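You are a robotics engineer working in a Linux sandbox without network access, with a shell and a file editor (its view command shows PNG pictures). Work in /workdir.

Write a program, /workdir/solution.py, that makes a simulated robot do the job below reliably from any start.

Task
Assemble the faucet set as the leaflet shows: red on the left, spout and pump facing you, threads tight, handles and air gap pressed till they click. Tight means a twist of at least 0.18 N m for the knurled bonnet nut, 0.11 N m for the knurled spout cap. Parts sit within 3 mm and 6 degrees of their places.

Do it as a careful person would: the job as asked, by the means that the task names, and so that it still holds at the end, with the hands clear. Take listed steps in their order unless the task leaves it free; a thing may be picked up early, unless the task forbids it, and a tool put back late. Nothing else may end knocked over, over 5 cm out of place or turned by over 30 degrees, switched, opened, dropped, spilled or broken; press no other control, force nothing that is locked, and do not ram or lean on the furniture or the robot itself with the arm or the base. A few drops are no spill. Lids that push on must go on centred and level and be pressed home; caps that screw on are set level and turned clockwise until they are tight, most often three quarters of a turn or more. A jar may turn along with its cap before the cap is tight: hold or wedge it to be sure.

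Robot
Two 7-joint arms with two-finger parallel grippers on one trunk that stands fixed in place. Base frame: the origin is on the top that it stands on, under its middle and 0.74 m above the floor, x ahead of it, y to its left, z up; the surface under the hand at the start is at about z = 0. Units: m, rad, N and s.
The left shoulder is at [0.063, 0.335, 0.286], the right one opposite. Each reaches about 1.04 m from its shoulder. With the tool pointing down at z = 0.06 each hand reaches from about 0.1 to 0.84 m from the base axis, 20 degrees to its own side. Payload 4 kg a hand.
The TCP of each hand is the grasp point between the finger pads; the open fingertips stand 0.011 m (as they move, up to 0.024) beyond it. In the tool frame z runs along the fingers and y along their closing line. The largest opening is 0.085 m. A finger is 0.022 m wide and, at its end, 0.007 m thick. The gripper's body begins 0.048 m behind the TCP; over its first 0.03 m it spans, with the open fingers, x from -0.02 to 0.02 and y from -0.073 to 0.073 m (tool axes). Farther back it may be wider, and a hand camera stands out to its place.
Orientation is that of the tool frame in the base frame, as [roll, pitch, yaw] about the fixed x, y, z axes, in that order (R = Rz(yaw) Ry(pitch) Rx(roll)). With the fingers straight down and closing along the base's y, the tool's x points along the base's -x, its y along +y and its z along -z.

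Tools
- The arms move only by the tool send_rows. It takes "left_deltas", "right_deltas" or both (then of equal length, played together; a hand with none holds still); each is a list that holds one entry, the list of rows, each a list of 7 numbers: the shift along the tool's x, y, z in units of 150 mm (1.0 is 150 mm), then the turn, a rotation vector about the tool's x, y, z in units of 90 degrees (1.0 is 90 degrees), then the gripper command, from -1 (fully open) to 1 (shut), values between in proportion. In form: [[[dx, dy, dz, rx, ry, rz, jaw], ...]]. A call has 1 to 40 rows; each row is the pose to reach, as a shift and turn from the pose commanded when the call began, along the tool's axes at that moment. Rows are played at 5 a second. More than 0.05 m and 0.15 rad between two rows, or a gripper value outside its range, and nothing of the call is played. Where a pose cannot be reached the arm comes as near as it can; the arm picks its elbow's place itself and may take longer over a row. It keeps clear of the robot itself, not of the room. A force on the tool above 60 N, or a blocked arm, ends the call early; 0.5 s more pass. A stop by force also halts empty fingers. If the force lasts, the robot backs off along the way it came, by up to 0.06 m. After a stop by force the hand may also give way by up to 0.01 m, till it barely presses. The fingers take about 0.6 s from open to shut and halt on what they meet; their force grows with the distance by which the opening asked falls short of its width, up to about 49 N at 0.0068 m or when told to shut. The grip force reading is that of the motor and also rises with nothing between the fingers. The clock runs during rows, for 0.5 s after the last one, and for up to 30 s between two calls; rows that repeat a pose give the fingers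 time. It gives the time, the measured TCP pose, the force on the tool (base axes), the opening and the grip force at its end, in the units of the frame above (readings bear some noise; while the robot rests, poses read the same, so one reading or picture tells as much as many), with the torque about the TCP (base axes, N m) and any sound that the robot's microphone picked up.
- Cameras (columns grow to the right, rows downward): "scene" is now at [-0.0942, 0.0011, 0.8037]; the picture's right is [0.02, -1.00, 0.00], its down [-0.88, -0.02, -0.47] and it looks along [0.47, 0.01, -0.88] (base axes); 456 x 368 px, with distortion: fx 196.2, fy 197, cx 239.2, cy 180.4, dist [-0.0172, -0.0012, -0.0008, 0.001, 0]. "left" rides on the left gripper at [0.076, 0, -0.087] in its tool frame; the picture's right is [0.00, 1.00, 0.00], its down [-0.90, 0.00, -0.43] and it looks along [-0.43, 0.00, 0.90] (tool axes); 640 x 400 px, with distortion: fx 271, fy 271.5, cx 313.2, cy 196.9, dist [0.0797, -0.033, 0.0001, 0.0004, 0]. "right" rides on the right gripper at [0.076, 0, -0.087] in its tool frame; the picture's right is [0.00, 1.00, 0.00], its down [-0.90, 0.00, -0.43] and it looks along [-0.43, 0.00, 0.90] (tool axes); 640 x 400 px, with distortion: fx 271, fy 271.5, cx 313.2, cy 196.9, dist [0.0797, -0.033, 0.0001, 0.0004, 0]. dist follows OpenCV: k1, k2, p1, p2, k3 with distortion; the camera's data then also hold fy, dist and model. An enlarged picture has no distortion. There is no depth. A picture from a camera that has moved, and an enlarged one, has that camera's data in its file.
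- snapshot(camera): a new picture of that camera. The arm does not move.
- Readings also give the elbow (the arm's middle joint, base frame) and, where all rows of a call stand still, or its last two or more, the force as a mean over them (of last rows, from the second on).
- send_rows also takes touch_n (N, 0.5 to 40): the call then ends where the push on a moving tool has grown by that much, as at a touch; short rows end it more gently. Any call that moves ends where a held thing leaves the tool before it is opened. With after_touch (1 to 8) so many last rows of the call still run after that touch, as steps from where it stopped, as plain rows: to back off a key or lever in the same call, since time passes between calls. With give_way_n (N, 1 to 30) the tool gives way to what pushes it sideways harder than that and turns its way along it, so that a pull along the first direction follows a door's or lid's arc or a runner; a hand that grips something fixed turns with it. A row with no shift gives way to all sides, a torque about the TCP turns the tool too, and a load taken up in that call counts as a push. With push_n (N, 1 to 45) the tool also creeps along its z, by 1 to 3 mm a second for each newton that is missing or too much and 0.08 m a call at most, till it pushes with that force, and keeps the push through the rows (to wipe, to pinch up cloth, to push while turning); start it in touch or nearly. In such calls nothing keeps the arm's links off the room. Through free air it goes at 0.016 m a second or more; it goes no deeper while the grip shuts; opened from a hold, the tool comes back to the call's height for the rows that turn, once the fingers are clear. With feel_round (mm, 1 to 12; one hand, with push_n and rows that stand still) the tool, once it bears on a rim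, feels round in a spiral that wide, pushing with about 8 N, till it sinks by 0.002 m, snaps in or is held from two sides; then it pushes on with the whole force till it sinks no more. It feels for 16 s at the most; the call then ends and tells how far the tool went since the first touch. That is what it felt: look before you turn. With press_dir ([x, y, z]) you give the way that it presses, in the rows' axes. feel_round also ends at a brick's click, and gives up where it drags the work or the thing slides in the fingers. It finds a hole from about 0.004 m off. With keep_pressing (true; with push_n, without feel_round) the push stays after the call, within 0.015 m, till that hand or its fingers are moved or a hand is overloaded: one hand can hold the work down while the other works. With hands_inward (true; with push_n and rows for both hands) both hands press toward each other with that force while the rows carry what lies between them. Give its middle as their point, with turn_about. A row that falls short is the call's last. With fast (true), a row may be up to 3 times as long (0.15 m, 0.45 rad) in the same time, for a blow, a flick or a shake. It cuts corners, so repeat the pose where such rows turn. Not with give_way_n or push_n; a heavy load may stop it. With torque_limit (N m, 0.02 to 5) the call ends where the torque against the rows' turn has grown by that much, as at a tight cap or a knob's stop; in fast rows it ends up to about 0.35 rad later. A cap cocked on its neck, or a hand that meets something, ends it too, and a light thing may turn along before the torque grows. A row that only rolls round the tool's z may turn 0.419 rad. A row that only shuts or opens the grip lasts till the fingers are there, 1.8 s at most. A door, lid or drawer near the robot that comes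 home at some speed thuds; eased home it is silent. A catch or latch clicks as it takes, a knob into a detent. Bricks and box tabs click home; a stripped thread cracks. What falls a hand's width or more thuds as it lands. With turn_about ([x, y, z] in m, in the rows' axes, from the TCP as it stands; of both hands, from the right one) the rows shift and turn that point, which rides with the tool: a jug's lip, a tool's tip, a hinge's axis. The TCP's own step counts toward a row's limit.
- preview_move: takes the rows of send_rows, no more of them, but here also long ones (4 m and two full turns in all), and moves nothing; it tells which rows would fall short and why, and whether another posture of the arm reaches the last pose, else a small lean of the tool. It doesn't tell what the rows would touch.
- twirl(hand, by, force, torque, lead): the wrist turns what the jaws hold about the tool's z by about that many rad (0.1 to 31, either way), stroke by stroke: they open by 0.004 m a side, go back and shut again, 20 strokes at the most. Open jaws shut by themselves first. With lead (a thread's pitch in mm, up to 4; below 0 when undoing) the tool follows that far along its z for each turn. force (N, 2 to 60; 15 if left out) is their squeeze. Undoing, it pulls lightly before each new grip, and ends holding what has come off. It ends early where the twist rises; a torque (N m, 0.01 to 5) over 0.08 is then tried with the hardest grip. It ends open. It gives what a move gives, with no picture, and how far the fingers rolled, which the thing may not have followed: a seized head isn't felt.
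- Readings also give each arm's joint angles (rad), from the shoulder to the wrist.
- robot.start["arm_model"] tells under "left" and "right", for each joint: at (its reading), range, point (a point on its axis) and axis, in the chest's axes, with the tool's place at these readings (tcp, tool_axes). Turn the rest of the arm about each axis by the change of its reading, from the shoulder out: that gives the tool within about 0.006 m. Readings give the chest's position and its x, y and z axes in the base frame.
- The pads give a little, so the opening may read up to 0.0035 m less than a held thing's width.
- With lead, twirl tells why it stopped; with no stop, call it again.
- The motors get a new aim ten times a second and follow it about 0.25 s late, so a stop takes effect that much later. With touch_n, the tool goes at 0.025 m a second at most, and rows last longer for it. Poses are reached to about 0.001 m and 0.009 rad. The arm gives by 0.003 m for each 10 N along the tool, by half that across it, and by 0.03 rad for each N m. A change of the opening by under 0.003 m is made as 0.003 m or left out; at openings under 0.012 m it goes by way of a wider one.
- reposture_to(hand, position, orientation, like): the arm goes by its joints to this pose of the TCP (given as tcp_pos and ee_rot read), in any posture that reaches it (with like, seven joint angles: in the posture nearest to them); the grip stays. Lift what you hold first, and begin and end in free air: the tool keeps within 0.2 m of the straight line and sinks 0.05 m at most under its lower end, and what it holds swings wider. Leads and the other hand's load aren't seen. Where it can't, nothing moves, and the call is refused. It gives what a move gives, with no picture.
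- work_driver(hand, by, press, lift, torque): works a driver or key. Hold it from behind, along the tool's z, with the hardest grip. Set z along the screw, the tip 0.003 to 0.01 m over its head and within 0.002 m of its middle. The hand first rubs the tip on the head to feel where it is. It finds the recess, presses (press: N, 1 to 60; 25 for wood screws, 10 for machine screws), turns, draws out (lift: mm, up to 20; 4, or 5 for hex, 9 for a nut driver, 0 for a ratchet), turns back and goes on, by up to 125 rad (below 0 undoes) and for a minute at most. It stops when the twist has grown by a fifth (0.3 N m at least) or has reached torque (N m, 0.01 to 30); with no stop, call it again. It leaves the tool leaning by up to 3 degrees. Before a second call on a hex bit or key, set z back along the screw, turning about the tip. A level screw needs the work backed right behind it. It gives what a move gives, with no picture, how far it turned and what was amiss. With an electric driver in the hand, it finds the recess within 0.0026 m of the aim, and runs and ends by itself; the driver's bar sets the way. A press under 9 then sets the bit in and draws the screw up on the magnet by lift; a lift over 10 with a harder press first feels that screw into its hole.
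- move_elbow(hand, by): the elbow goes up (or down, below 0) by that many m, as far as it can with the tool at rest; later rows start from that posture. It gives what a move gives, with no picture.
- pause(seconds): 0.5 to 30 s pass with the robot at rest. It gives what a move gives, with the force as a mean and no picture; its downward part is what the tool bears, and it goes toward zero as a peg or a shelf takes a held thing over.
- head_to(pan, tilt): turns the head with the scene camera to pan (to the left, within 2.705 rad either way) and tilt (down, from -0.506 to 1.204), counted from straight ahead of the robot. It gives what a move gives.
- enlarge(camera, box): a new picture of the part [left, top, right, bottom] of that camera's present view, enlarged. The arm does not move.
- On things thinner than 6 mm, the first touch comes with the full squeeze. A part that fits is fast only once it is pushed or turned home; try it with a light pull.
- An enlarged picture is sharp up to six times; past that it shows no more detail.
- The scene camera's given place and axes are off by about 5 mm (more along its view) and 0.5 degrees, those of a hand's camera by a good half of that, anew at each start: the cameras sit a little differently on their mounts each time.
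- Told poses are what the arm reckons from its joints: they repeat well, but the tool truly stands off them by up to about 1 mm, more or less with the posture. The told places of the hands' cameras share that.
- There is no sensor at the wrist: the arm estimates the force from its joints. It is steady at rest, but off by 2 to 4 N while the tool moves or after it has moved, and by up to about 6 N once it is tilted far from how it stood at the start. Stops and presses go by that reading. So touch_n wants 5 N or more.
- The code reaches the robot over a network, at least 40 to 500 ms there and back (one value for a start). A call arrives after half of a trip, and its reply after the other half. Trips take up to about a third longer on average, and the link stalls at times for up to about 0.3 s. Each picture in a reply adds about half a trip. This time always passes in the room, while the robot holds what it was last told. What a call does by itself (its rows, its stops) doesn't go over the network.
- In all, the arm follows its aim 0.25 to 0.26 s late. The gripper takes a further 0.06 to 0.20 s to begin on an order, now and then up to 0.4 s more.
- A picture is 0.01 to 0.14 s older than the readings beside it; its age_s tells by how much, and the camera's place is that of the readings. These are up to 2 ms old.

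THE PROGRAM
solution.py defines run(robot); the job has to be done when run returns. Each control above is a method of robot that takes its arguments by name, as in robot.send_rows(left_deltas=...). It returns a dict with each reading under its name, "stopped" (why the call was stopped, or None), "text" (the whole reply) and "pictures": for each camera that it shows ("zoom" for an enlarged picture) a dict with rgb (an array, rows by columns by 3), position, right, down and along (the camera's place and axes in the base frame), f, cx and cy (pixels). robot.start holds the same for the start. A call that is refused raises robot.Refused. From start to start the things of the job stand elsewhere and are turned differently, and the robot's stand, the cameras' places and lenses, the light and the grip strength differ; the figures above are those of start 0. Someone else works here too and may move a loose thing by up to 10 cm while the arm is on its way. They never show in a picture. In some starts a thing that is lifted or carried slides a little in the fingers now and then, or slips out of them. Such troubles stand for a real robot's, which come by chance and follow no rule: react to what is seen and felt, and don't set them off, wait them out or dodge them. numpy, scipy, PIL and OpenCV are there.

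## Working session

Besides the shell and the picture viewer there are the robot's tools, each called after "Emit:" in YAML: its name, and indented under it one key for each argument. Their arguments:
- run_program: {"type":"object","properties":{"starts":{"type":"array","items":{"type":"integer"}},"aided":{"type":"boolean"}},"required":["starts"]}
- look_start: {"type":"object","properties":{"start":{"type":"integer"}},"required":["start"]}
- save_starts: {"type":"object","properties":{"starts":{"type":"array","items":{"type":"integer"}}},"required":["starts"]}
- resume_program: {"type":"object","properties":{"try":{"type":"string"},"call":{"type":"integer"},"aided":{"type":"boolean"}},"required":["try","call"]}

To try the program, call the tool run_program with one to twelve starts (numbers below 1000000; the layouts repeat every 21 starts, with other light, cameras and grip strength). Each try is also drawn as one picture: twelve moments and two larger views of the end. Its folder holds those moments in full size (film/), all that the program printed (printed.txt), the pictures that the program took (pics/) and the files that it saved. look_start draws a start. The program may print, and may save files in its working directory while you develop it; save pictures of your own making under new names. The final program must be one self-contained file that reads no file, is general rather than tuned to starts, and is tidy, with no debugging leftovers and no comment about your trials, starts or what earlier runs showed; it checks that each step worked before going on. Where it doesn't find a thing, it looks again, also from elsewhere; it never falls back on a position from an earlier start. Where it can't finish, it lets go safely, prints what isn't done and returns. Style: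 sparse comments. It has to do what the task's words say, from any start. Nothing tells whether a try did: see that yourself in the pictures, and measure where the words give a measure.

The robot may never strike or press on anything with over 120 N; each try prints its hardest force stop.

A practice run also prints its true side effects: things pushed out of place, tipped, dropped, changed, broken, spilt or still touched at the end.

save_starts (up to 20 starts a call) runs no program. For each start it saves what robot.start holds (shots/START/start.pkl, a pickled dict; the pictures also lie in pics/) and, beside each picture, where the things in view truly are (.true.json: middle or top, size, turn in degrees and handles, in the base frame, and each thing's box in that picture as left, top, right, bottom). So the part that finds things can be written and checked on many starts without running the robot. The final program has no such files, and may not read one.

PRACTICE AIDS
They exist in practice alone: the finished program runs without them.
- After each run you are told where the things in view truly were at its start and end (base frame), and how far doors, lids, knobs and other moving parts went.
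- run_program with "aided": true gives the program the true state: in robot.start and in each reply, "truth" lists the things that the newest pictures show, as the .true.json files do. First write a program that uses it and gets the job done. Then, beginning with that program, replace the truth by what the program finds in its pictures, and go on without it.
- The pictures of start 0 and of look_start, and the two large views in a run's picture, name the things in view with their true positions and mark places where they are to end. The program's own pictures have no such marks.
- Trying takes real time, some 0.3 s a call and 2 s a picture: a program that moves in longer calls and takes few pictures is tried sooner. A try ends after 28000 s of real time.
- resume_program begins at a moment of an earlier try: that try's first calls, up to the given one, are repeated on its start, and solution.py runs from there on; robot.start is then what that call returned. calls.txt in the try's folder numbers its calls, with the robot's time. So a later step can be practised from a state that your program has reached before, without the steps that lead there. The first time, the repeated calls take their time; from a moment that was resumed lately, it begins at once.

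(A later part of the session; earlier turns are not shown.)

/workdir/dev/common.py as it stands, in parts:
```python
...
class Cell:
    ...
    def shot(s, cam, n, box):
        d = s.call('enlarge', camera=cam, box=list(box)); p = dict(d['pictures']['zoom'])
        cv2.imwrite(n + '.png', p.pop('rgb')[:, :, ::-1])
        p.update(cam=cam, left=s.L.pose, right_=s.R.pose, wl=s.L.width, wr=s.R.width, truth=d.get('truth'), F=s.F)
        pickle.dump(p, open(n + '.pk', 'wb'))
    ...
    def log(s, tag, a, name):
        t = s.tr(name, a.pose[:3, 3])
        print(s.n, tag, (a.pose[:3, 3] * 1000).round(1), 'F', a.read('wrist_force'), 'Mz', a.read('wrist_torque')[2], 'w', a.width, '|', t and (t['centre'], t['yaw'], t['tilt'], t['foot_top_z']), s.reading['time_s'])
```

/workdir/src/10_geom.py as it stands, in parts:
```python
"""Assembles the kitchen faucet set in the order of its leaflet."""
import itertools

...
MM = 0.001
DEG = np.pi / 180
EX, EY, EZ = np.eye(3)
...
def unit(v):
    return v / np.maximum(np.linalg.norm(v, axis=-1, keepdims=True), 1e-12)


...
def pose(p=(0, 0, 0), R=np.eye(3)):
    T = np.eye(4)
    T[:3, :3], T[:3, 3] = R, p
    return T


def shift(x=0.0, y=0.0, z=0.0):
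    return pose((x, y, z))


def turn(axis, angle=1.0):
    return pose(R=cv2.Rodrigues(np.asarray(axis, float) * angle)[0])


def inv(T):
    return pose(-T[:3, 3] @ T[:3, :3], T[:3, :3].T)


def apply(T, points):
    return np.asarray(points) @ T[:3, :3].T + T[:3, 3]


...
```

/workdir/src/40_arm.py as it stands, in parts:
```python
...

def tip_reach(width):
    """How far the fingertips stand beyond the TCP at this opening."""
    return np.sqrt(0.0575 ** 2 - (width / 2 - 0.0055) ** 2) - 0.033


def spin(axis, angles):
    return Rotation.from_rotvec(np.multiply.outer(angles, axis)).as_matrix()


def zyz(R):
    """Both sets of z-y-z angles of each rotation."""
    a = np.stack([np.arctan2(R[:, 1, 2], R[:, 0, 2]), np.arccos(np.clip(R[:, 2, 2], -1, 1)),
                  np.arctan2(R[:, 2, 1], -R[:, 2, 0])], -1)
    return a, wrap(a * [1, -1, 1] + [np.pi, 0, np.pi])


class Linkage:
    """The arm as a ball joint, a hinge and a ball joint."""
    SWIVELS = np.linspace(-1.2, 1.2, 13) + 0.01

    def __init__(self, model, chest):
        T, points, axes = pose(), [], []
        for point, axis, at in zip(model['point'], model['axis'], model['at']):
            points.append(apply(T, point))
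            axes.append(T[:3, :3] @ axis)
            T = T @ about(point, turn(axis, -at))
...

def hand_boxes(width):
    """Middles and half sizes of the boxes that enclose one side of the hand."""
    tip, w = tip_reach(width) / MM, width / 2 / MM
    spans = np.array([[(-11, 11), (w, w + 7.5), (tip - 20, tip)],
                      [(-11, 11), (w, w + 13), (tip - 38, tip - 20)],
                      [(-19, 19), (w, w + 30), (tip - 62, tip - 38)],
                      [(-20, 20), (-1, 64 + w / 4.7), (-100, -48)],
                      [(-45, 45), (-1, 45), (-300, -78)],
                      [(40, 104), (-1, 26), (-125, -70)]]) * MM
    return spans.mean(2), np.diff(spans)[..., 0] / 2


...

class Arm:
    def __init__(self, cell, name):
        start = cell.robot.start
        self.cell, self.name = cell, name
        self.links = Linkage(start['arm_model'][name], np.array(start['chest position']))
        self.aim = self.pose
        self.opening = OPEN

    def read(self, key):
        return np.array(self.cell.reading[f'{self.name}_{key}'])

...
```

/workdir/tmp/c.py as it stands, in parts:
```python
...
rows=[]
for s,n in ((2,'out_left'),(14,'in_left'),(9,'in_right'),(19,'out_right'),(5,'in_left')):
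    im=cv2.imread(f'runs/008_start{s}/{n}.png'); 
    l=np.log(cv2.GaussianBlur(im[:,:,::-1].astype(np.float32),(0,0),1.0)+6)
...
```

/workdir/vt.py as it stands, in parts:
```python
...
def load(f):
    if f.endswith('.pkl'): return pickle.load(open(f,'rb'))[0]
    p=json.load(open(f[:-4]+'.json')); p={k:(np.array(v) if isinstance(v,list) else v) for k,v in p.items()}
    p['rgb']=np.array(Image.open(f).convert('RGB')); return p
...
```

View /workdir/tmp/a.png

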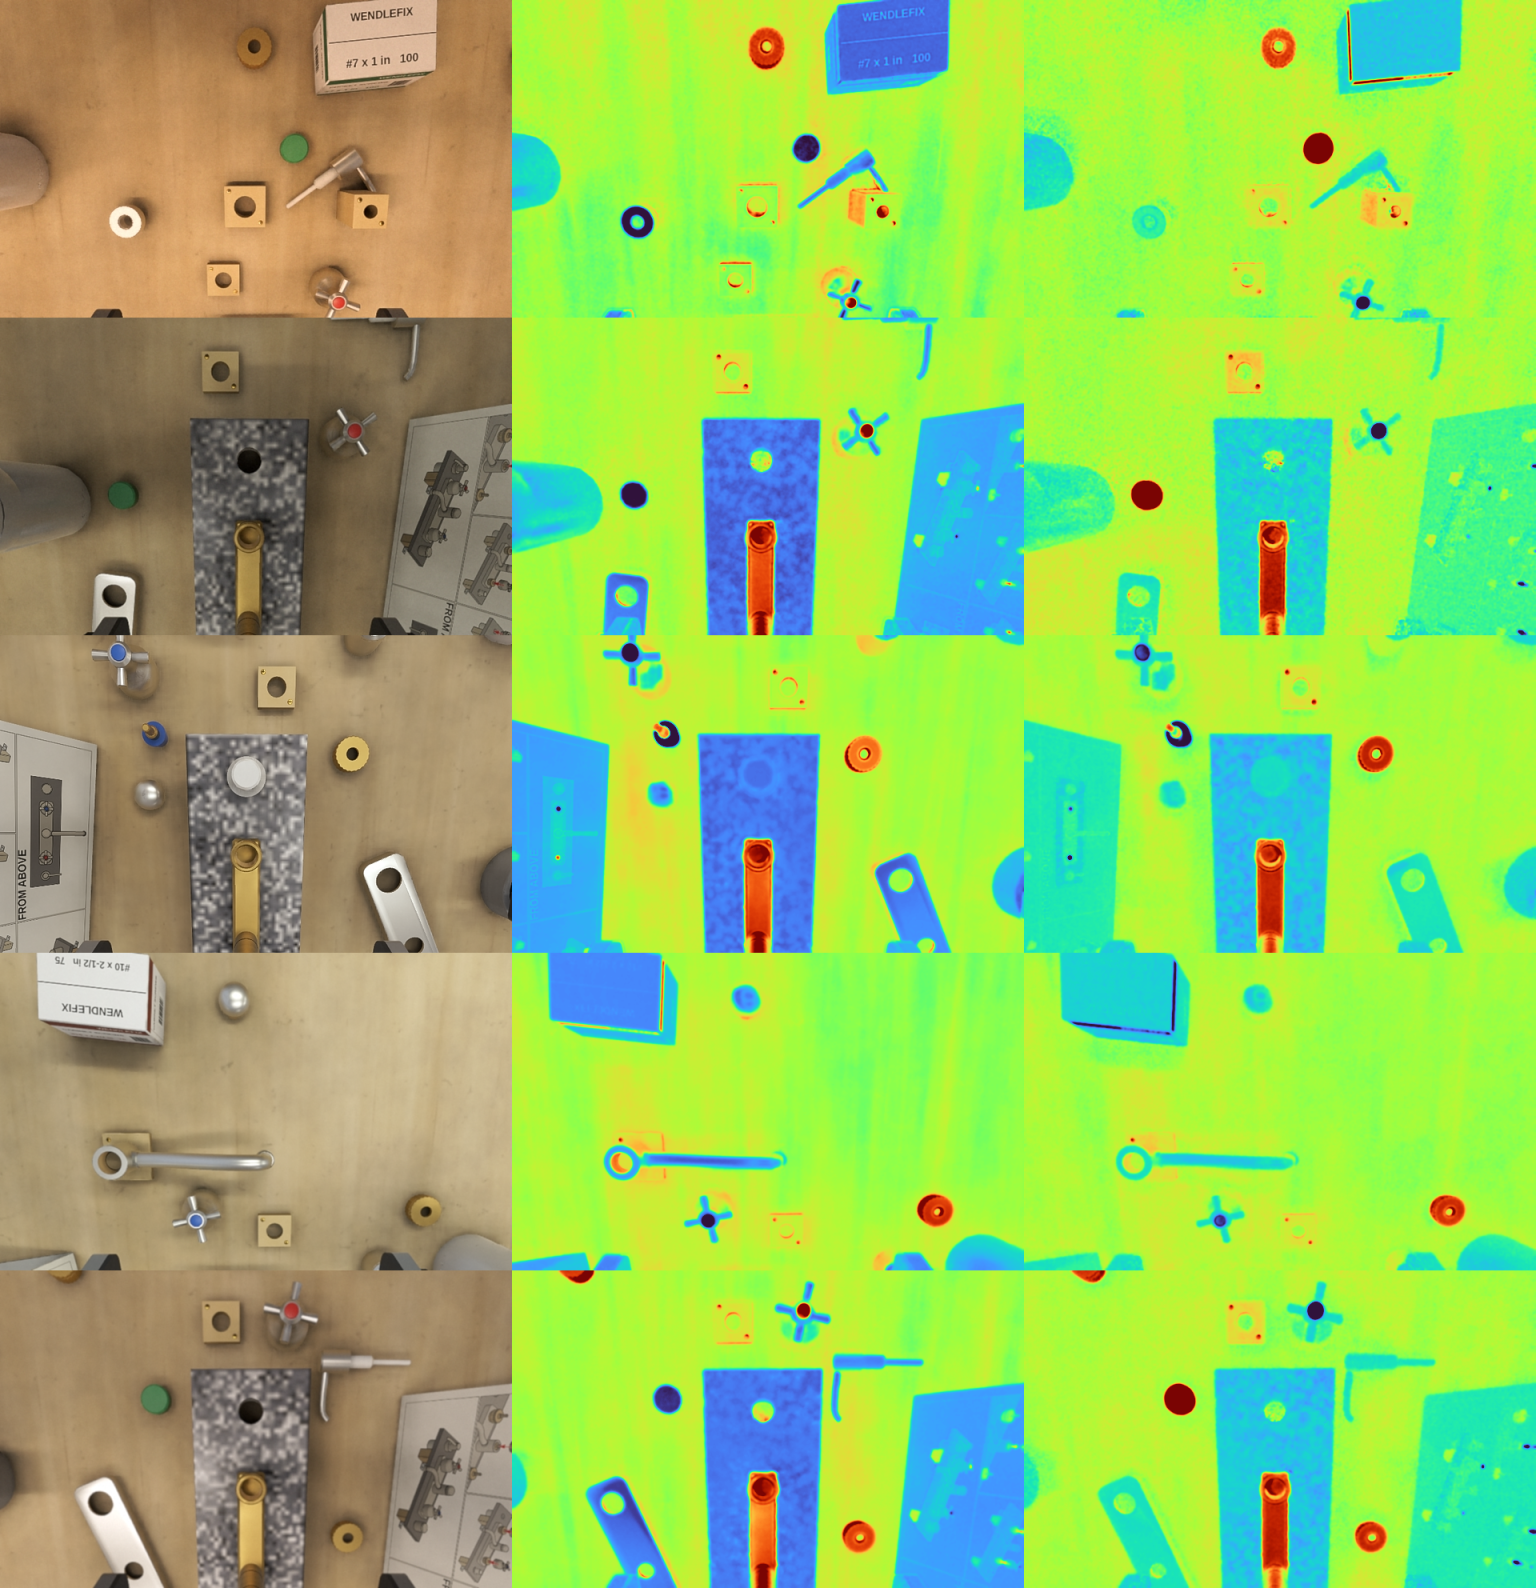

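```bash
cd /workdir && cat > src/20_shapes.py <<'E'
# ---------------------------------------------------------------- shapes (drawn in mm)

WOOD, GREY, BRASS, RED, BLUE, GREEN, CHROME, DARK = range(8)


def circle(radius, step):
    a = np.linspace(0, 2 * np.pi, max(8, int(2 * np.pi * radius / step)), endpoint=False)
    return np.column_stack([np.cos(a), np.sin(a), 0 * a])


def pointing(origin, direction):
    z = unit(np.asarray(direction, float))
    x = unit(np.cross(EY if abs(z[1]) < 0.9 else EX, z))
    return pose(np.asarray(origin) * MM, np.column_stack([x, np.cross(z, x), z]))


class Shape:
    """A surface as points (place, normal, curl, finish) and creases (place, two normals)."""

    def __init__(self, step=0.8):
        self.step, self.skin, self.creases = step, np.zeros((0, 10)), np.zeros((0, 9))

    def add(self, T, points, *vectors, finish=None):
        columns = [apply(T, points * MM)] + [np.broadcast_to(v, points.shape) @ T[:3, :3].T for v in vectors]
        if finish is None:
            self.creases = np.vstack([self.creases, np.hstack(columns)])
        else:
            self.skin = np.vstack([self.skin, np.column_stack(columns + [np.full(len(points), finish)])])

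    def sweep(self, finish, profile, T, rim):
        """Sweeps a profile of (offset, height), listed with the solid on its left, round a rim."""
        profile = np.array(profile, float)
        normals = unit(np.diff(profile, axis=0)[:, ::-1] * [1, -1])
        for i, (a, b, n) in enumerate(zip(profile, profile[1:], normals)):
            count = int(np.ceil(np.linalg.norm(b - a) / self.step))
            for r, z in a + np.outer((np.arange(count) + 0.5) / count, b - a):
                points, out = rim(r)
                self.add(T, points + EZ * z, out * n[0] + EZ * n[1],
                         (np.roll(out, 1, 0) - out) * n[0] / 2, finish=finish)
            m = normals[i - 1]
            if (i or np.array_equal(a, profile[-1])) and m @ n < 0.85:
                points, out = rim(a[0])
                self.add(T, points + EZ * a[1], out * n[0] + EZ * n[1], out * m[0] + EZ * m[1])
        return self

    def lathe(self, finish, profile, T=pose()):
        return self.sweep(finish, profile, T, lambda r: (circle(r, self.step) * r, circle(r, self.step)))

    def tube(self, finish, path, radius):
        path = np.array([(x, 0, z) for x, z in path], float)
        for a, b in zip(path, path[1:]):
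            self.lathe(finish, [(radius, 0), (radius, np.linalg.norm(b - a))], pointing(a, b - a))
        return self

    def block(self, finish, middle, half, low, high, corner=0.0, holes=()):
        """An upright block with rounded corners and holes of (x, y, radius)."""
        T, inner = shift(middle[0] * MM, middle[1] * MM), np.array(half) - corner
        grid = np.stack(np.meshgrid(*[np.linspace(-h, h, int(2 * h / self.step) + 2) for h in half], 0), -1)
        grid = grid.reshape(-1, 3)
        keep = np.linalg.norm(np.maximum(np.abs(grid[:, :2]) - inner, 0), axis=1) <= corner + 1e-6
        for x, y, r in holes:
            keep &= np.hypot(grid[:, 0] - x, grid[:, 1] - y) > r
            self.lathe(finish, [(r + 0.1, high), (r, high), (r, high - 3)], T @ shift(x * MM, y * MM))
        self.add(T, grid[keep] + EZ * high, EZ, 0, finish=finish)
        ends = np.array([(1, 1, 0), (-1, 1, 0), (-1, -1, 0), (1, -1, 0)]) * [*inner, 0]
        points, out = [], []
        for i in range(4):
            count = int(np.linalg.norm(ends[i] - ends[i - 1]) / self.step) + 2
            bend = np.linspace(0, 1, int(1.6 * corner / self.step))
            points += [*np.linspace(ends[i - 1], ends[i], count), *[ends[i]] * len(bend)]
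            out += [(np.cos(a), np.sin(a), 0) for a in np.pi / 2 * (i + np.r_[np.zeros(count), bend])]
        points, out = np.array(points), np.array(out)
        profile = [(corner - 0.1, low), (corner, low), (corner, high), (corner - 0.1, high)]
        return self.sweep(finish, profile, T, lambda r: (points + out * r, out))

    @functools.cache
    def hull(self, cell=0.003):
        return thin(self.skin[:, :3], cell)


def thin(points, cell):
    return points[np.unique(np.round(points / cell), axis=0, return_index=True)[1]]


def cartridge_shape(colour):
    body = [(0, 0), (9, 0), (10, 1), (10, 25), (13.5, 25), (13.5, 30), (7, 30)]
    return Shape().lathe(colour, body).lathe(BRASS, [(7, 30), (7, 42), (4.5, 42), (4.5, 64), (0, 64)])


def handle_shape(colour):
    shape = Shape().lathe(CHROME, [(0, 22), (22, 22), (22, 0), (25, 0), (25, 22), (23, 29), (17, 38), (11, 45),
                                   (12, 52), (12, 64), (10, 66), (7.5, 66)])
    for d in (EX, EY, -EX, -EY):
        shape.lathe(CHROME, [(4.2, 12), (5.5, 29), (0, 29)], pointing(EZ * 58, d))
    return shape.lathe(colour, [(7.5, 66), (7.5, 67.3), (0, 67.3)])


def spout_shape():
    shape = Shape().lathe(CHROME, [(13, 0), (19, 0), (19, 60), (13, 60), (13, 0)])
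    return shape.tube(CHROME, [(19, 30), (45, 32), (70, 42), (110, 68), (140, 86), (158, 87), (170, 78), (172, 60)], 9)


def pump_shape():
    shape = Shape().lathe(GREY, [(0, 0), (3, 0), (3, 45), (7, 49), (7, 75)])
    shape.lathe(CHROME, [(7, 75), (13, 75), (13, 107), (11, 109), (0, 109)])
    return shape.tube(CHROME, [(13, 100), (50, 101), (64, 98), (72, 91)], 4.2)


def nut_shape():
    return Shape().lathe(BRASS, [(16, 0), (20.3, 0), (20.3, 18), (7.75, 18), (7.75, 14), (16, 14), (16, 0)])


def plate_shape():
    return Shape(1.2).block(CHROME, (0, 0), (130, 28), 0, 20, 12, [(-100, 0, 17), (0, 0, 13.5), (100, 0, 17)])


def spout_cap_shape():
    dome = [(18 * np.cos(a), 9 + 15 * np.sin(a)) for a in np.linspace(0, np.pi / 2, 8)]
    return Shape().lathe(CHROME, [(5, 10), (5, 0), (18, 0), *dome])


def gap_cap_shape():
    return Shape().lathe(GREEN, [(0, 15), (14.5, 15), (14.5, 0), (17.5, 0), (17.5, 17), (16.5, 18), (0, 18)])


def cover_shape():
    return Shape().lathe(CHROME, [(0, 43), (19, 43), (19, 0), (21.5, 0), (21.5, 43), (18.5, 46), (0, 46)])


def collar_shape():
    return Shape().lathe(CHROME, [(7.5, 0), (12.5, 0), (12.5, 18), (19.5, 18), (19.5, 35), (18.5, 36), (9.2, 36),
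                                  (7.5, 34), (7.5, 0)])


def valve_shape():
    """The valve body and the air gap, about the foot of the spout's post."""
    shape = Shape().block(BRASS, (0, 0), (14, 116), 84, 90, 2)
    for y in (-0.1, 0.1):
        socket = [(14.5, 90), (14.5, 106), (15.5, 106), (15.5, 117), (14.5, 118), (12, 118), (10.5, 116.5),
                  (10.5, 94), (0, 94)]
        shape.lathe(BRASS, socket, shift(y=y))
    shape.lathe(BRASS, [(12.5, 90), (12.5, 162), (9.5, 165), (5, 165), (5, 176), (4, 177), (0, 177)])
    return shape.lathe(GREY, [(20, 84), (20, 88), (14, 88), (14, 116), (12, 118), (0, 118)], shift(y=-0.178))


def deck_shape():
    return Shape(2).block(GREY, (0, 0), (60, 220), 64, 84, holes=[(0, 178, 13.5)])


def jig_shape():
    """The deck's feet and the holders that are screwed to the bench beside it."""
    shape = Shape(2).lathe(WOOD, [(11, 10), (11, 35), (0, 35)], shift(0.155, -0.385))
    for middle, half, high in [((-35, 285), (22, 22), 12), ((-35, -285), (22, 22), 12), ((0, 385), (27, 27), 20),
                               ((135, 385), (20, 20), 78), ((155, -385), (30, 30), 10),
                               ((0, 140), (58, 15), 64), ((0, -140), (58, 15), 64)]:
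        shape.block(WOOD, middle, half, 0, high)
    return shape


E
cat > tmp/ov.py <<'E'
import sys; sys.path.insert(0,'.')
exec(open('src/10_geom.py').read().replace('import itertools','import itertools,functools')); exec(open('src/20_shapes.py').read())
import pickle,time
t=time.time(); S=[jig_shape(),deck_shape(),valve_shape()]; print(time.time()-t,[len(s.skin) for s in S])
ims=[]
for s,n in ((2,'out_left'),(2,'out_right'),(2,'scene_l'),(2,'scene_r')):
    p=pickle.load(open(f'runs/008_start{s}/{n}.pk','rb')); im=cv2.imread(f'runs/008_start{s}/{n}.png'); k=1.5 if 'out' in n else 2.1
    im=cv2.resize(im,None,fx=k,fy=k,interpolation=cv2.INTER_CUBIC)
    for sh in S:
        v=sh.creases[:,:3]+p['F']-p['position']; z=v@p['along']
        ok=((sh.creases[:,3:6]*v).sum(1)<0)|((sh.creases[:,6:9]*v).sum(1)<0)
        uv=(np.stack([p['cx']+p['f']*(v@p['right'])/z,p['cy']+p['f']*(v@p['down'])/z],-1)+.5)*k
        for u,w in uv[ok].astype(int):
            if 0<=u<im.shape[1] and 0<=w<im.shape[0]: im[w,u]=(255,0,255)
    ims.append(np.pad(im[:600,:960],((0,max(0,600-im.shape[0])),(0,max(0,960-im.shape[1])),(0,0))))
cv2.imwrite('tmp/a.png',np.vstack([np.hstack(ims[:2]),np.hstack(ims[2:])]))
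E
sed -i 's/^import itertools/import functools\nimport itertools/' src/10_geom.py; python3 tmp/ov.py
```

```text
0.28421974182128906 [23993, 20558, 50576]
```

View /workdir/tmp/a.png

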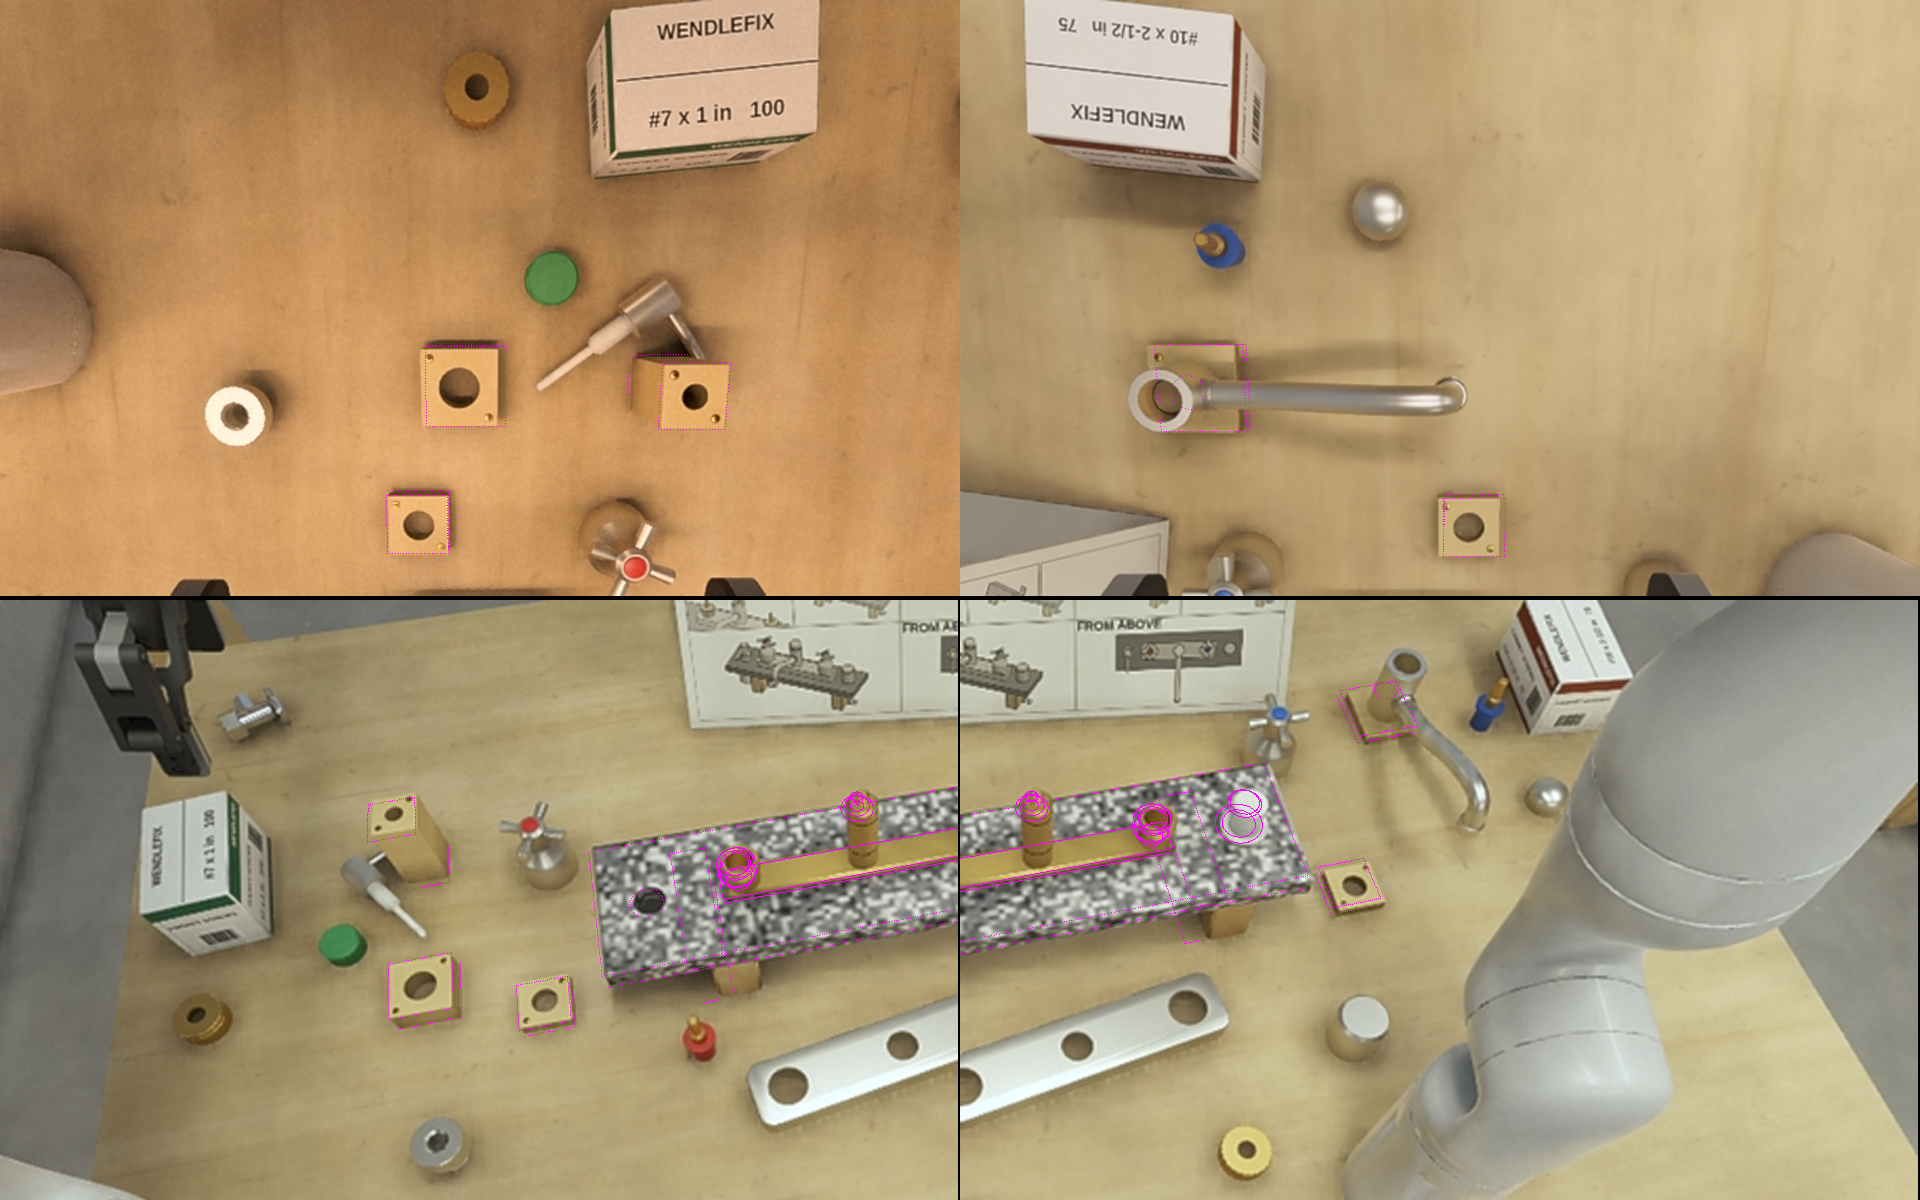

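```bash
cd /workdir && python3 - <<'E'
s=open('src/20_shapes.py').read()
s=s.replace("((0, 140), (58, 15), 64), ((0, -140), (58, 15), 64)]","((0, 120), (56, 19), 64), ((0, -160), (56, 19), 64)]")
s=s.replace('''def cartridge_shape(colour):''','''def tip_reach(width):
    """How far the fingertips stand beyond the TCP at this opening."""
    return np.sqrt(0.0575 ** 2 - (width / 2 - 0.0055) ** 2) - 0.033


@functools.cache
def finger_shape(width_mm):
    tip, w = tip_reach(width_mm * MM) / MM, width_mm / 2
    shape = Shape(2)
    for half, thick, low, high in [(11, 7.5, tip - 7, tip), (11, 13.5, tip - 36, tip - 7), (19, 32, -50, tip - 36)]:
        for side in (-1, 1):
            shape.block(DARK, (0, side * (w + thick / 2)), (half, thick / 2), low, high)
    return shape


@functools.cache
def hand_points(width_mm):
    """Points on the hand, its camera and the wrist, with 3 mm to spare behind the fingers."""
    body = Shape(8).block(DARK, (0, 0), (23, 67 + width_mm / 10), -100, -43)
    body.block(DARK, (-7, 0), (51, 42), -150, -76, 20).block(DARK, (70, 0), (32, 20), -125, -73)
    body.lathe(DARK, [(48, -330), (48, -150)])
    return np.vstack([finger_shape(width_mm).hull(0.004), body.hull(0.01)])


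def cartridge_shape(colour):''')
open('src/20_shapes.py','w').write(s)
s=open('src/40_arm.py').read()
a=s.index('def tip_reach'); b=s.index('def spin'); s=s[:a]+s[b:]
a=s.index('def hand_boxes'); b=s.index('class Arm'); s=s[:a]+s[b:]
open('src/40_arm.py','w').write(s)
E
cat > src/30_vision.py <<'E'
# ---------------------------------------------------------------- vision

def ramp(x, zero, one):
    return np.clip((x - zero) / (one - zero), 0, 1)


def tones(rgb):
    """Lightness, warmth and greenness, on a log scale."""
    r, g, b = cv2.split(np.log(cv2.GaussianBlur(rgb.astype(np.float32), (0, 0), 0.9) + 6))
    return np.dstack([(r + g + b) / 3, r - b, g - (r + b) / 2])


def eye_of(picture):
    return pose(picture['position'], np.column_stack([picture[k] for k in ('right', 'down', 'along')]))


def bench_tone(picture):
    """The warmth and greenness of the bench: the commonest among the warmer pixels."""
    tone = tones(picture['rgb'])[::3, ::3, 1:].reshape(-1, 2)
    tone = tone[tone[:, 0] > np.percentile(tone[:, 0], 90) - 0.2]
    return np.median(tone, axis=0)


def sample(image, uv):
    return cv2.remap(image, uv.astype(np.float32), None, cv2.INTER_LINEAR, borderMode=cv2.BORDER_REPLICATE)


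class View:
    """An undistorted picture with its camera's pose."""

    def __init__(self, picture, eye, wood):
        self.eye, self.f, self.centre = eye, picture['f'], np.array([picture['cx'], picture['cy']])
        self.tones = tones(picture['rgb'])
        self.size = np.array(self.tones.shape[1::-1])
        tone = self.tones[..., 1:] - wood
        bench = (np.abs(tone) < (0.15, 0.035)).all(2)
        if bench.mean() > 0.15:
            tone -= np.median(tone[bench], axis=0)
        warm, green = tone[..., 0], tone[..., 1]
        self.colours = {GREEN: ramp(green, 0.1, 0.25) * ramp(warm, 0.0, -0.2), BLUE: ramp(warm, -0.7, -0.95),
                        RED: ramp(green, -0.12, -0.25) * ramp(warm, -0.1, 0.1),
                        BRASS: ramp(warm + 3 * green, 0.28, 0.5) * ramp(warm, 0.0, 0.15)}
        vivid = np.max(list(self.colours.values()), axis=0)
        self.colours[GREY] = ramp(warm + 1.5 * green, -0.12, -0.26) * (1 - vivid)
        self.colours[WOOD] = 1 - np.maximum(vivid, self.colours[GREY])
        self.front = self.depths([])

    def project(self, points):
        p = apply(inv(self.eye), points)
        z = np.maximum(p[..., 2], 0.01)
        return self.centre + self.f * p[..., :2] / z[..., None], z

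    def pixels(self, points):
        """Rows and columns of the points, their depths, and which are in the picture."""
        uv, z = self.project(points)
        at = np.clip(np.round(uv), 0, self.size - 1).astype(int)
        return (at[..., 1], at[..., 0]), z, ((uv > 1) & (uv < self.size - 2)).all(-1) & (z > 0.02)

    def depths(self, things):
        """The depth picture of some shapes at their poses."""
        front = np.full(self.size[::-1], 9, np.float32)
        for shape, T in things:
            if not self.pixels(apply(T, shape.hull(0.01)))[2].any():
                continue
            (v, u), z, inside = self.pixels(apply(T, shape.skin[:, :3]))
            if inside.any():
                layer = np.full_like(front, 9)
                np.minimum.at(layer, (v[inside], u[inside]), z[inside].astype(np.float32))
                k = 2 * int(0.6 * shape.step * MM * self.f / np.percentile(z[inside], 10) + 0.7) + 1
                front = np.minimum(front, cv2.erode(layer, np.ones((k, k), np.uint8)))
        return front

    def sees(self, points, front, slack=0.002):
        at, z, inside = self.pixels(points)
        return inside & (z < front[at] + slack)

    def edges(self, shape, T, front):
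        """The shape's visible edge points, with their normals in the picture."""
        eye = apply(inv(T), self.eye[:3, 3])
        skin, fold = shape.skin, shape.creases
        ray = skin[:, :3] - eye
        rim = np.abs((skin[:, 3:6] * ray).sum(1)) < np.abs((skin[:, 6:9] * ray).sum(1))
        fold = fold[np.minimum(*[(fold[:, i:i + 3] * (fold[:, :3] - eye)).sum(1) for i in (3, 6)]) < 0]
        points = apply(T, np.vstack([skin[rim, :3], fold[:, :3]]))
        out = unit(np.vstack([skin[rim, 3:6], fold[:, 3:6] + fold[:, 6:9]])) @ T[:3, :3].T
        along = unit(np.vstack([np.cross(skin[rim, 3:6], skin[rim, 6:9]), np.cross(fold[:, 3:6], fold[:, 6:9])]))
        lift = shape.step * MM + 1.5 * np.linalg.norm(eye) / self.f
        seen = self.sees(points + out * lift, front) & self.sees(points, self.front)
        points, along = points[seen], along[seen] @ T[:3, :3].T
        uv = self.project(points)[0]
        normals = unit(self.project(points + along * 1e-4)[0] - uv)[:, ::-1] * [1, -1]
        cell = max(2.0, 1.2 * MM * self.f / np.linalg.norm(eye))
        keep = np.unique(np.round(uv / cell) @ [1, 4096], return_index=True)[1]
        keep = keep[::len(keep) // 600 + 1]
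        return points[keep], normals[keep]

    def profiles(self, points, normals, half):
        """How much of an edge there is along each normal, every half pixel."""
        line = self.project(points)[0][:, None] + np.arange(-half - 2, half + 2.1, 0.5)[:, None] * normals[:, None]
        side = normals[:, None, ::-1] * [1, -1]
        tone = sum(sample(self.tones, line + k * side) for k in (-1.5, 0, 1.5)) / 3
        slope = np.linalg.norm((tone[:, 2:] - tone[:, :-2]) * [1, 1, 2], axis=2)[:, 3:-3]
        return slope / (slope + 0.02 + np.median(slope, axis=1, keepdims=True))

    def pulls(self, points, normals):
        """How a shift of each point moves it along its normal, in pixels for a metre."""
        uv, z = self.project(points)
        local = np.column_stack([normals, -(normals * (uv - self.centre)).sum(1) / self.f])
        return (local * self.f / z[:, None]) @ self.eye[:3, :3].T


def levers(points, pulls, frame):
    return np.hstack([pulls @ frame[:3, :3], np.cross(points - frame[:3, 3], pulls) @ frame[:3, :3]])


def twist(values):
    return pose(values[:3]) @ turn(values[3:6])


def consensus(profiles, slopes, mean):
    """The step, in units of its spread, that puts the most points on edges."""
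    rng, middle = np.random.default_rng(0), profiles.shape[1] // 2
    rows, step, spread = np.arange(len(profiles)), np.zeros_like(mean), np.eye(len(mean))
    for _ in range(6):
        tries = rng.multivariate_normal(step, spread, 500)
        moves = 2 * tries @ slopes.T
        soft = ndimage.maximum_filter1d(profiles ** 2, 2 * int(0.25 * np.median(moves.std(0))) + 1, axis=1)
        at = np.clip(np.round(moves).astype(int) + middle, 0, 2 * middle)
        merit = soft[rows, at].mean(1) - 0.002 * ((tries - mean) ** 2).sum(1)
        best = tries[np.argsort(-merit)[:30]]
        step, spread = best.mean(0), np.cov(best.T) + 0.1 * spread
    return step


def nearest_edges(profiles, expected):
    """The offset and strength of the edge nearest to each expected offset, in pixels."""
    left, mid, right = profiles[:, :-2], profiles[:, 1:-1], profiles[:, 2:]
    offsets = (np.arange(mid.shape[1]) - mid.shape[1] // 2 + (right - left) / (4 * mid - 2 * left - 2 * right + 1e-6)) / 2
    peak = (mid >= left) & (mid > right) & (mid > 0.25)
    best = np.argmin(np.where(peak, np.abs(offsets - expected[:, None]) / (mid + 0.01), np.inf), axis=1)
    rows = np.arange(len(best))
    return np.where(peak, offsets, 99)[rows, best], mid[rows, best]


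def polish(profiles, slopes, mean, slack):
    step = np.zeros_like(mean)
    for factor in (2, 1.5, 1, 1, 1):
        expected = slopes @ step
        offsets, strength = nearest_edges(profiles, expected)
        weights = 0.1 * (strength / slack / (1 + ((offsets - expected) / (factor * slack)) ** 2)) ** 2
        step = np.linalg.solve(slopes.T @ (slopes * weights[:, None]) + np.eye(len(step)),
                               slopes.T @ (weights * offsets) + mean)
    return step


def align(observe, spread, rounds=(1, 0.4, 0, 0)):
    """Finds the values for which the edges that observe(values) gives lie on the pictures' edges."""
    values = np.zeros(len(spread))
    for share in rounds:
        seen = [s for s in observe(values) if len(s[1])]
        if sum(len(s[1]) for s in seen) < 10:
            break
        slopes = np.vstack([s[3] for s in seen]) * spread * (share or 1)
        half = int(np.clip(2.5 * np.median(np.linalg.norm(slopes, axis=1)), 6, 60)) if share else 8
        profiles = np.vstack([view.profiles(points, normals, half) for view, points, normals, _ in seen])
        if share:
            values += consensus(profiles, slopes, -values / spread / share) * spread * share
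        else:
            slack = np.concatenate([0.6 + 0.15 * MM * s[0].f / s[0].project(s[1])[1] for s in seen])
            values += polish(profiles, slopes, -values / spread, slack) * spread
    return values


def spreads(*values):
    """Spreads along and about x, y and z, from millimetres and degrees."""
    return np.array(values, float) * np.repeat([MM, DEG], 3)


def fit(views, shape, T, spread, frame=None, **options):
    """The pose near T at which the shape fits the pictures; the spread is in the frame's axes."""
    frame = pose(apply(T, shape.hull().mean(0))) if frame is None else frame

    def moved(values):
        return frame @ twist(values) @ inv(frame) @ T

    def observe(values):
        for view in views:
            points, normals = view.edges(shape, moved(values), view.depths([(shape, moved(values))]))
            yield view, points, normals, levers(points, view.pulls(points, normals), frame @ pose(values[:3]))

    return moved(align(observe, spread, **options))


def likeness(view, shape, T):
    """How well edges and colours bear the shape out at T, and how much of it is in sight."""
    own = view.depths([(shape, T)])
    skin = shape.skin[::len(shape.skin) // 2500 + 1]
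    points, normals = apply(T, skin[:, :3]), skin[:, 3:6] @ T[:3, :3].T
    ray = unit(points - view.eye[:3, 3])
    facing = -(normals * ray).sum(1)
    at, z, inside = view.pixels(points)
    bare = (facing > 0.1) & (~inside | (z < own[at] + 0.004))
    seen = bare & inside & (z < view.front[at] + 0.002)
    edges = view.edges(shape, T, own)
    if len(edges[0]) < 10 or not seen.any():
        return 0.0, 0.0, 0.0
    offsets, strength = nearest_edges(view.profiles(*edges, 8), np.zeros(len(edges[0])))
    slack = 0.8 + 0.3 * MM * view.f / z.mean()
    edge = np.mean(ramp(strength, 0.2, 0.45) * ramp(np.abs(offsets), 1.6 * slack, 0.8 * slack))
    mirrors_sky = (ray + 2 * facing[:, None] * normals)[:, 2] > 0.45
    finish = np.where((skin[:, 9] == CHROME) & mirrors_sky, GREY, skin[:, 9])
    shares = [np.average(colour[at][here], weights=facing[here]) for k, colour in view.colours.items()
              if (here := seen & (finish == k)).sum() > 6]
    return edge, np.prod(shares) ** (1 / len(shares)) if shares else 0.7, facing[seen].sum() / facing[bare].sum()


PLAN_CELL = 0.002


def stencil(shape, T):
    """Groups of points, as seen from above, that should and should not show a colour."""
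    points, up = apply(T, shape.skin[:, :3]), shape.skin[:, 3:6] @ T[2, :3]
    order = np.argsort(-points[:, 2])
    cells = np.round(points[order, :2] / PLAN_CELL).astype(int)
    corner = cells.min(0) - 6
    free = np.ones(cells.max(0) - corner + 7, bool)
    free[tuple((cells - corner).T)] = False
    top = order[np.unique(cells @ [1, 4096], return_index=True)[1]]
    top = top[(up[top] > 0.8) | (shape.skin[top, 9] != CHROME)]
    points, finish = points[top], np.where(shape.skin[top, 9] == CHROME, GREY, shape.skin[top, 9]).astype(int)
    away = ndimage.distance_transform_edt(free)
    ring = (np.argwhere((away > 1.9) & (away < 4)) + corner) * PLAN_CELL
    ring = np.column_stack([ring, points[cKDTree(points[:, :2]).query(ring)[1], 2]])
    rng = np.random.default_rng(0)
    groups = [(k, True, points[finish == k]) for k in np.unique(finish) if (finish == k).sum() > 5]
    groups.append((np.bincount(finish).argmax(), False, ring))
    return [(k, wanted, rng.permutation(p)[:int(np.clip(len(p) / 6, 20, 70))]) for k, wanted, p in groups]


class Plan:
    """The colours of a view, laid out on the bench for any height."""

    def __init__(self, view, middle, half):
        self.view, self.layers, self.pad = view, {}, 120
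        self.count = (2 * np.array(half) / PLAN_CELL).astype(int)
        self.corner = np.array(middle[:2]) - half
        axes = [c + PLAN_CELL * np.arange(-self.pad, n + self.pad) for c, n in zip(self.corner, self.count)]
        self.grid = np.stack(np.meshgrid(*axes, 0, indexing='ij'), -1)[:, :, 0].astype(np.float32)

    def layer(self, finish, level):
        if level not in self.layers:
            at, z, inside = self.view.pixels(self.grid + EZ * level * 0.008)
            self.layers[level] = at, inside & (z < self.view.front[at] + 0.012)
        if (finish, level) not in self.layers:
            at, seen = self.layers[level]
            self.layers[finish, level] = np.where(seen, self.view.colours[finish][at], np.float32(0.25))
        return self.layers[finish, level]

    def search(self, shape, T, yaws, count):
        """The likeliest poses that T takes by a turn about the vertical and a shift."""
        groups, best, which = stencil(shape, T), np.zeros(self.count), np.zeros(self.count)
        for yaw in yaws:
            score = np.ones(self.count, np.float32)
            for finish, wanted, points in groups:
                total = np.zeros(self.count, np.float32)
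                cells = np.round(apply(turn(EZ, yaw), points) / (PLAN_CELL, PLAN_CELL, 0.008)).astype(int)
                for i, j, level in cells + (self.pad, self.pad, 0):
                    total += self.layer(finish, level)[i:i + self.count[0], j:j + self.count[1]]
                total /= len(points)
                score *= total ** (1 / (len(groups) - 1)) if wanted else np.maximum(1 - total, 0)
            which[score > best] = yaw
            best = np.maximum(best, score)
        peaks = np.argwhere((best == ndimage.maximum_filter(best, 11)) & (best > 0.3))
        peaks = peaks[np.argsort(-best[tuple(peaks.T)])][:count]
        return [(best[i, j], shift(*self.corner + (i * PLAN_CELL, j * PLAN_CELL)) @ turn(EZ, which[i, j]) @ T)
                for i, j in peaks]


E
cat > dev/off.py <<'E'
"""offline helpers"""
import glob,pickle,time,sys,os
for _f in sorted(glob.glob('/workdir/src/*.py')): exec(compile(open(_f).read(),_f,'exec'))
np.set_printoptions(precision=2,suppress=True,linewidth=200)
def pic(n):
    p=pickle.load(open(n+'.pk','rb')); p['rgb']=cv2.imread(n+('.png' if os.path.exists(n+'.png') else '.jpg'))[:,:,::-1].copy(); return p
def draw(view,rgb,items,k=1,crop=None):
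    im=cv2.resize(rgb[:,:,::-1],None,fx=k,fy=k,interpolation=cv2.INTER_CUBIC) if k!=1 else rgb[:,:,::-1].copy()
    allp=[]
    for it in items:
        sh,T=it[:2]; col=it[2] if len(it)>2 else (255,0,255)
        P,N=view.edges(sh,T,view.depths([(sh,T)]))
        uv=(view.project(P)[0]+.5)*k; allp.append(uv)
        for u,v in uv.astype(int): cv2.circle(im,(u,v),0 if k<2 else 1,col,-1)
    if crop and len(np.vstack(allp)):
        uv=np.vstack(allp); c=(uv.min(0)+uv.max(0))/2; h=max(uv.max(0)-uv.min(0))*.6+4
        im=cv2.resize(cv2.getRectSubPix(im,(int(2*h),int(2*h)),tuple(map(float,c))),(crop,crop),interpolation=cv2.INTER_AREA)
    return im
def sheet(ims,cols,f='tmp/a.png'):
    H=max(i.shape[0] for i in ims);W=max(i.shape[1] for i in ims)
    ims=[np.pad(i,((0,H-i.shape[0]),(0,W-i.shape[1]),(0,0))) for i in ims]; ims+=[ims[0]*0]*(-len(ims)%cols)
    cv2.imwrite(f,np.vstack([np.hstack(ims[i:i+cols]) for i in range(0,len(ims),cols)]))
def label(im,t): 
    im=np.ascontiguousarray(im); cv2.putText(im,t,(2,12),0,.42,(0,0,0),3); cv2.putText(im,t,(2,12),0,.42,(0,255,255),1); return im
E
cat > tmp/v1.py <<'E'
exec(open('dev/off.py').read())
VALVE,DECK,JIG=valve_shape(),deck_shape(),jig_shape()
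for s in (0,2,3,5,6,8,9,14,15,17,18,19):
    st=pickle.load(open(f'shots/{s}/start.pkl','rb'))
    for cam in ('left','right'):
        wood=bench_tone(st['pictures'][cam]); t0=time.time()
        ps=[pic(f'runs/008_start{s}/cal{i}_{cam}') for i in range(3)]
        views=[View(p,eye_of(p),wood) for p in ps]; F=pose(ps[0]['F'])
        for v,p in zip(views,ps): v.front=v.depths([(finger_shape(85),p['left' if cam=='left' else 'right_'])])
        def observe(x):
            T=F@twist(x)
            for v,p in zip(views,ps):
                v.eye=eye_of(p)@twist(x[6:])
                P,N=v.edges(VALVE,T,v.depths([(VALVE,T)])); g=v.pulls(P,N)
                yield v,P,N,np.hstack([levers(P,g,T),-levers(P,g,v.eye)])
        x=align(observe,np.r_[spreads(3,3,.3,.1,.1,.5),spreads(2,2,3,.3,.3,.3)],rounds=(1,.5,.25,0,0)); list(observe(x))
        print(s,cam,wood,x[:3]/MM,x[3:6]/DEG,'|',x[6:9]/MM,x[9:]/DEG,np.array([likeness(v,VALVE,F@twist(x))[0] for v in views]),round(time.time()-t0,1))
        if s==2 and cam=='left': sheet([draw(v,p['rgb'],[(VALVE,F@twist(x))],2)[150:700,200:1280] for v,p in zip(views[:2],ps)],1)
E
python3 tmp/v1.py
```

```text
0 left [0.55 0.07] [-0.04 -0.28  0.02] [-0.   -0.01  0.02] | [-1.17 -1.23  1.5 ] [ 0.15 -0.19 -0.04] [0.75 0.57 0.69] 0.7
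0 right [0.54 0.08] [ 1.3   0.09 -0.  ] [ 0.   -0.01 -0.18] | [ 1.78 -0.58 -1.  ] [ 0.2   0.23 -0.03] [0.85 0.65 0.72] 0.6
2 left [0.73 0.08] [ 0.59 -0.97  0.03] [-0.01 -0.01  0.17] | [-0.36 -1.58  1.89] [-0.09 -0.05  0.06] [0.77 0.77 0.84] 0.6
2 right [0.48 0.08] [ 1.84 -0.96  0.03] [0.02 0.   0.08] | [ 2.23 -1.25  2.2 ] [-0.    0.29  0.08] [0.79 0.74 0.88] 0.5
3 left [0.42 0.07] [-0.11 -1.12 -0.  ] [-0.01  0.01 -0.07] | [-1.8  -1.45 -1.79] [-0.11 -0.09 -0.01] [0.73 0.79 0.88] 0.5
3 right [0.43 0.06] [ 2.34 -0.09  0.01] [0.03 0.01 0.14] | [1.48 0.14 1.57] [-0.2   0.16  0.06] [0.77 0.71 0.85] 0.6
5 left [0.46 0.06] [-1.02 -0.61  0.  ] [0.   0.01 0.08] | [-1.92 -0.01  0.12] [-0.19 -0.13  0.02] [0.69 0.74 0.74] 0.6
5 right [0.44 0.07] [ 1.8  -1.74  0.02] [ 0.    0.01 -0.19] | [-1.63 -1.65  0.46] [-0.06 -0.05 -0.06] [0.75 0.76 0.78] 0.6
6 left [0.45 0.05] [-0.26 -0.69  0.02] [ 0. -0. -0.] | [0.62 0.67 2.53] [-0.09 -0.13 -0.09] [0.66 0.55 0.75] 0.6
6 right [0.38 0.06] [ 0.12 -1.54  0.02] [ 0.02 -0.   -0.07] | [-1.28 -0.73  1.22] [-0.09 -0.1  -0.03] [0.8  0.78 0.84] 0.6
8 left [0.47 0.08] [-0.17 -0.62  0.03] [ 0.   0.  -0.1] | [ 0.85 -0.35  3.33] [-0.11  0.01 -0.07] [0.75 0.71 0.81] 0.6
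8 right [0.44 0.06] [0.45 0.67 0.02] [-0.03 -0.    0.22] | [-0.61 -2.57 -0.66] [ 0.27 -0.19  0.01] [0.77 0.63 0.8 ] 0.6
9 left [0.5  0.06] [-0.16  0.18  0.03] [-0.01 -0.01 -0.14] | [2.46 0.13 3.31] [-0.09  0.14 -0.07] [0.72 0.66 0.8 ] 0.6
9 right [0.43 0.07] [-1.35 -0.08  0.03] [ 0.02 -0.01 -0.1 ] | [ 1.43 -0.08  3.77] [-0.06  0.15 -0.  ] [0.75 0.75 0.77] 0.6
14 left [0.47 0.09] [ 0.56  0.67 -0.01] [-0.   -0.01 -0.03] | [-0.29 -0.4  -1.74] [-0.2  -0.11 -0.05] [0.65 0.7  0.83] 0.6
14 right [0.43 0.08] [-0.11  1.65 -0.01] [ 0.03  0.   -0.03] | [ 1.05 -0.71 -2.38] [-0.13  0.17  0.03] [0.79 0.78 0.82] 0.6
15 left [0.46 0.04] [1.4  0.77 0.01] [-0.    0.    0.19] | [-0.07 -0.23  0.6 ] [-0.2  -0.06  0.06] [0.7  0.73 0.81] 0.6
15 right [0.38 0.05] [-1.51  1.56 -0.  ] [ 0.02  0.   -0.04] | [0.03 1.78 1.89] [-0.35  0.08  0.04] [0.78 0.77 0.84] 0.6
17 left [0.4  0.07] [ 1.27 -0.3   0.02] [-0.01  0.01 -0.02] | [ 2.57 -2.32  0.19] [-0.04  0.17 -0.  ] [0.8  0.77 0.85] 0.6
17 right [0.45 0.05] [ 1.44  1.68 -0.02] [0.02 0.   0.05] | [ 0.99  1.36 -0.71] [-0.31  0.03 -0.01] [0.76 0.81 0.88] 0.5
18 left [0.56 0.08] [0.57 0.55 0.04] [0.03 0.01 0.14] | [0.54 0.03 4.51] [-0.03 -0.01  0.04] [0.74 0.76 0.84] 0.5
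18 right [0.51 0.08] [-0.86  1.99  0.01] [ 0.02  0.01 -0.06] | [-1.27 -1.57 -0.46] [-0.04 -0.08 -0.01] [0.8  0.79 0.85] 0.5
19 left [0.4  0.07] [-0.74  0.22  0.02] [ 0.01 -0.01 -0.09] | [ 1.84 -0.9   1.12] [ 0.06 -0.01 -0.11] [0.71 0.69 0.81] 0.6
19 right [0.37 0.08] [ 0.32 -1.35  0.02] [0.01 0.01 0.2 ] | [-0.47  0.93  3.56] [-0.18  0.03  0.1 ] [0.72 0.74 0.78] 0.5
```

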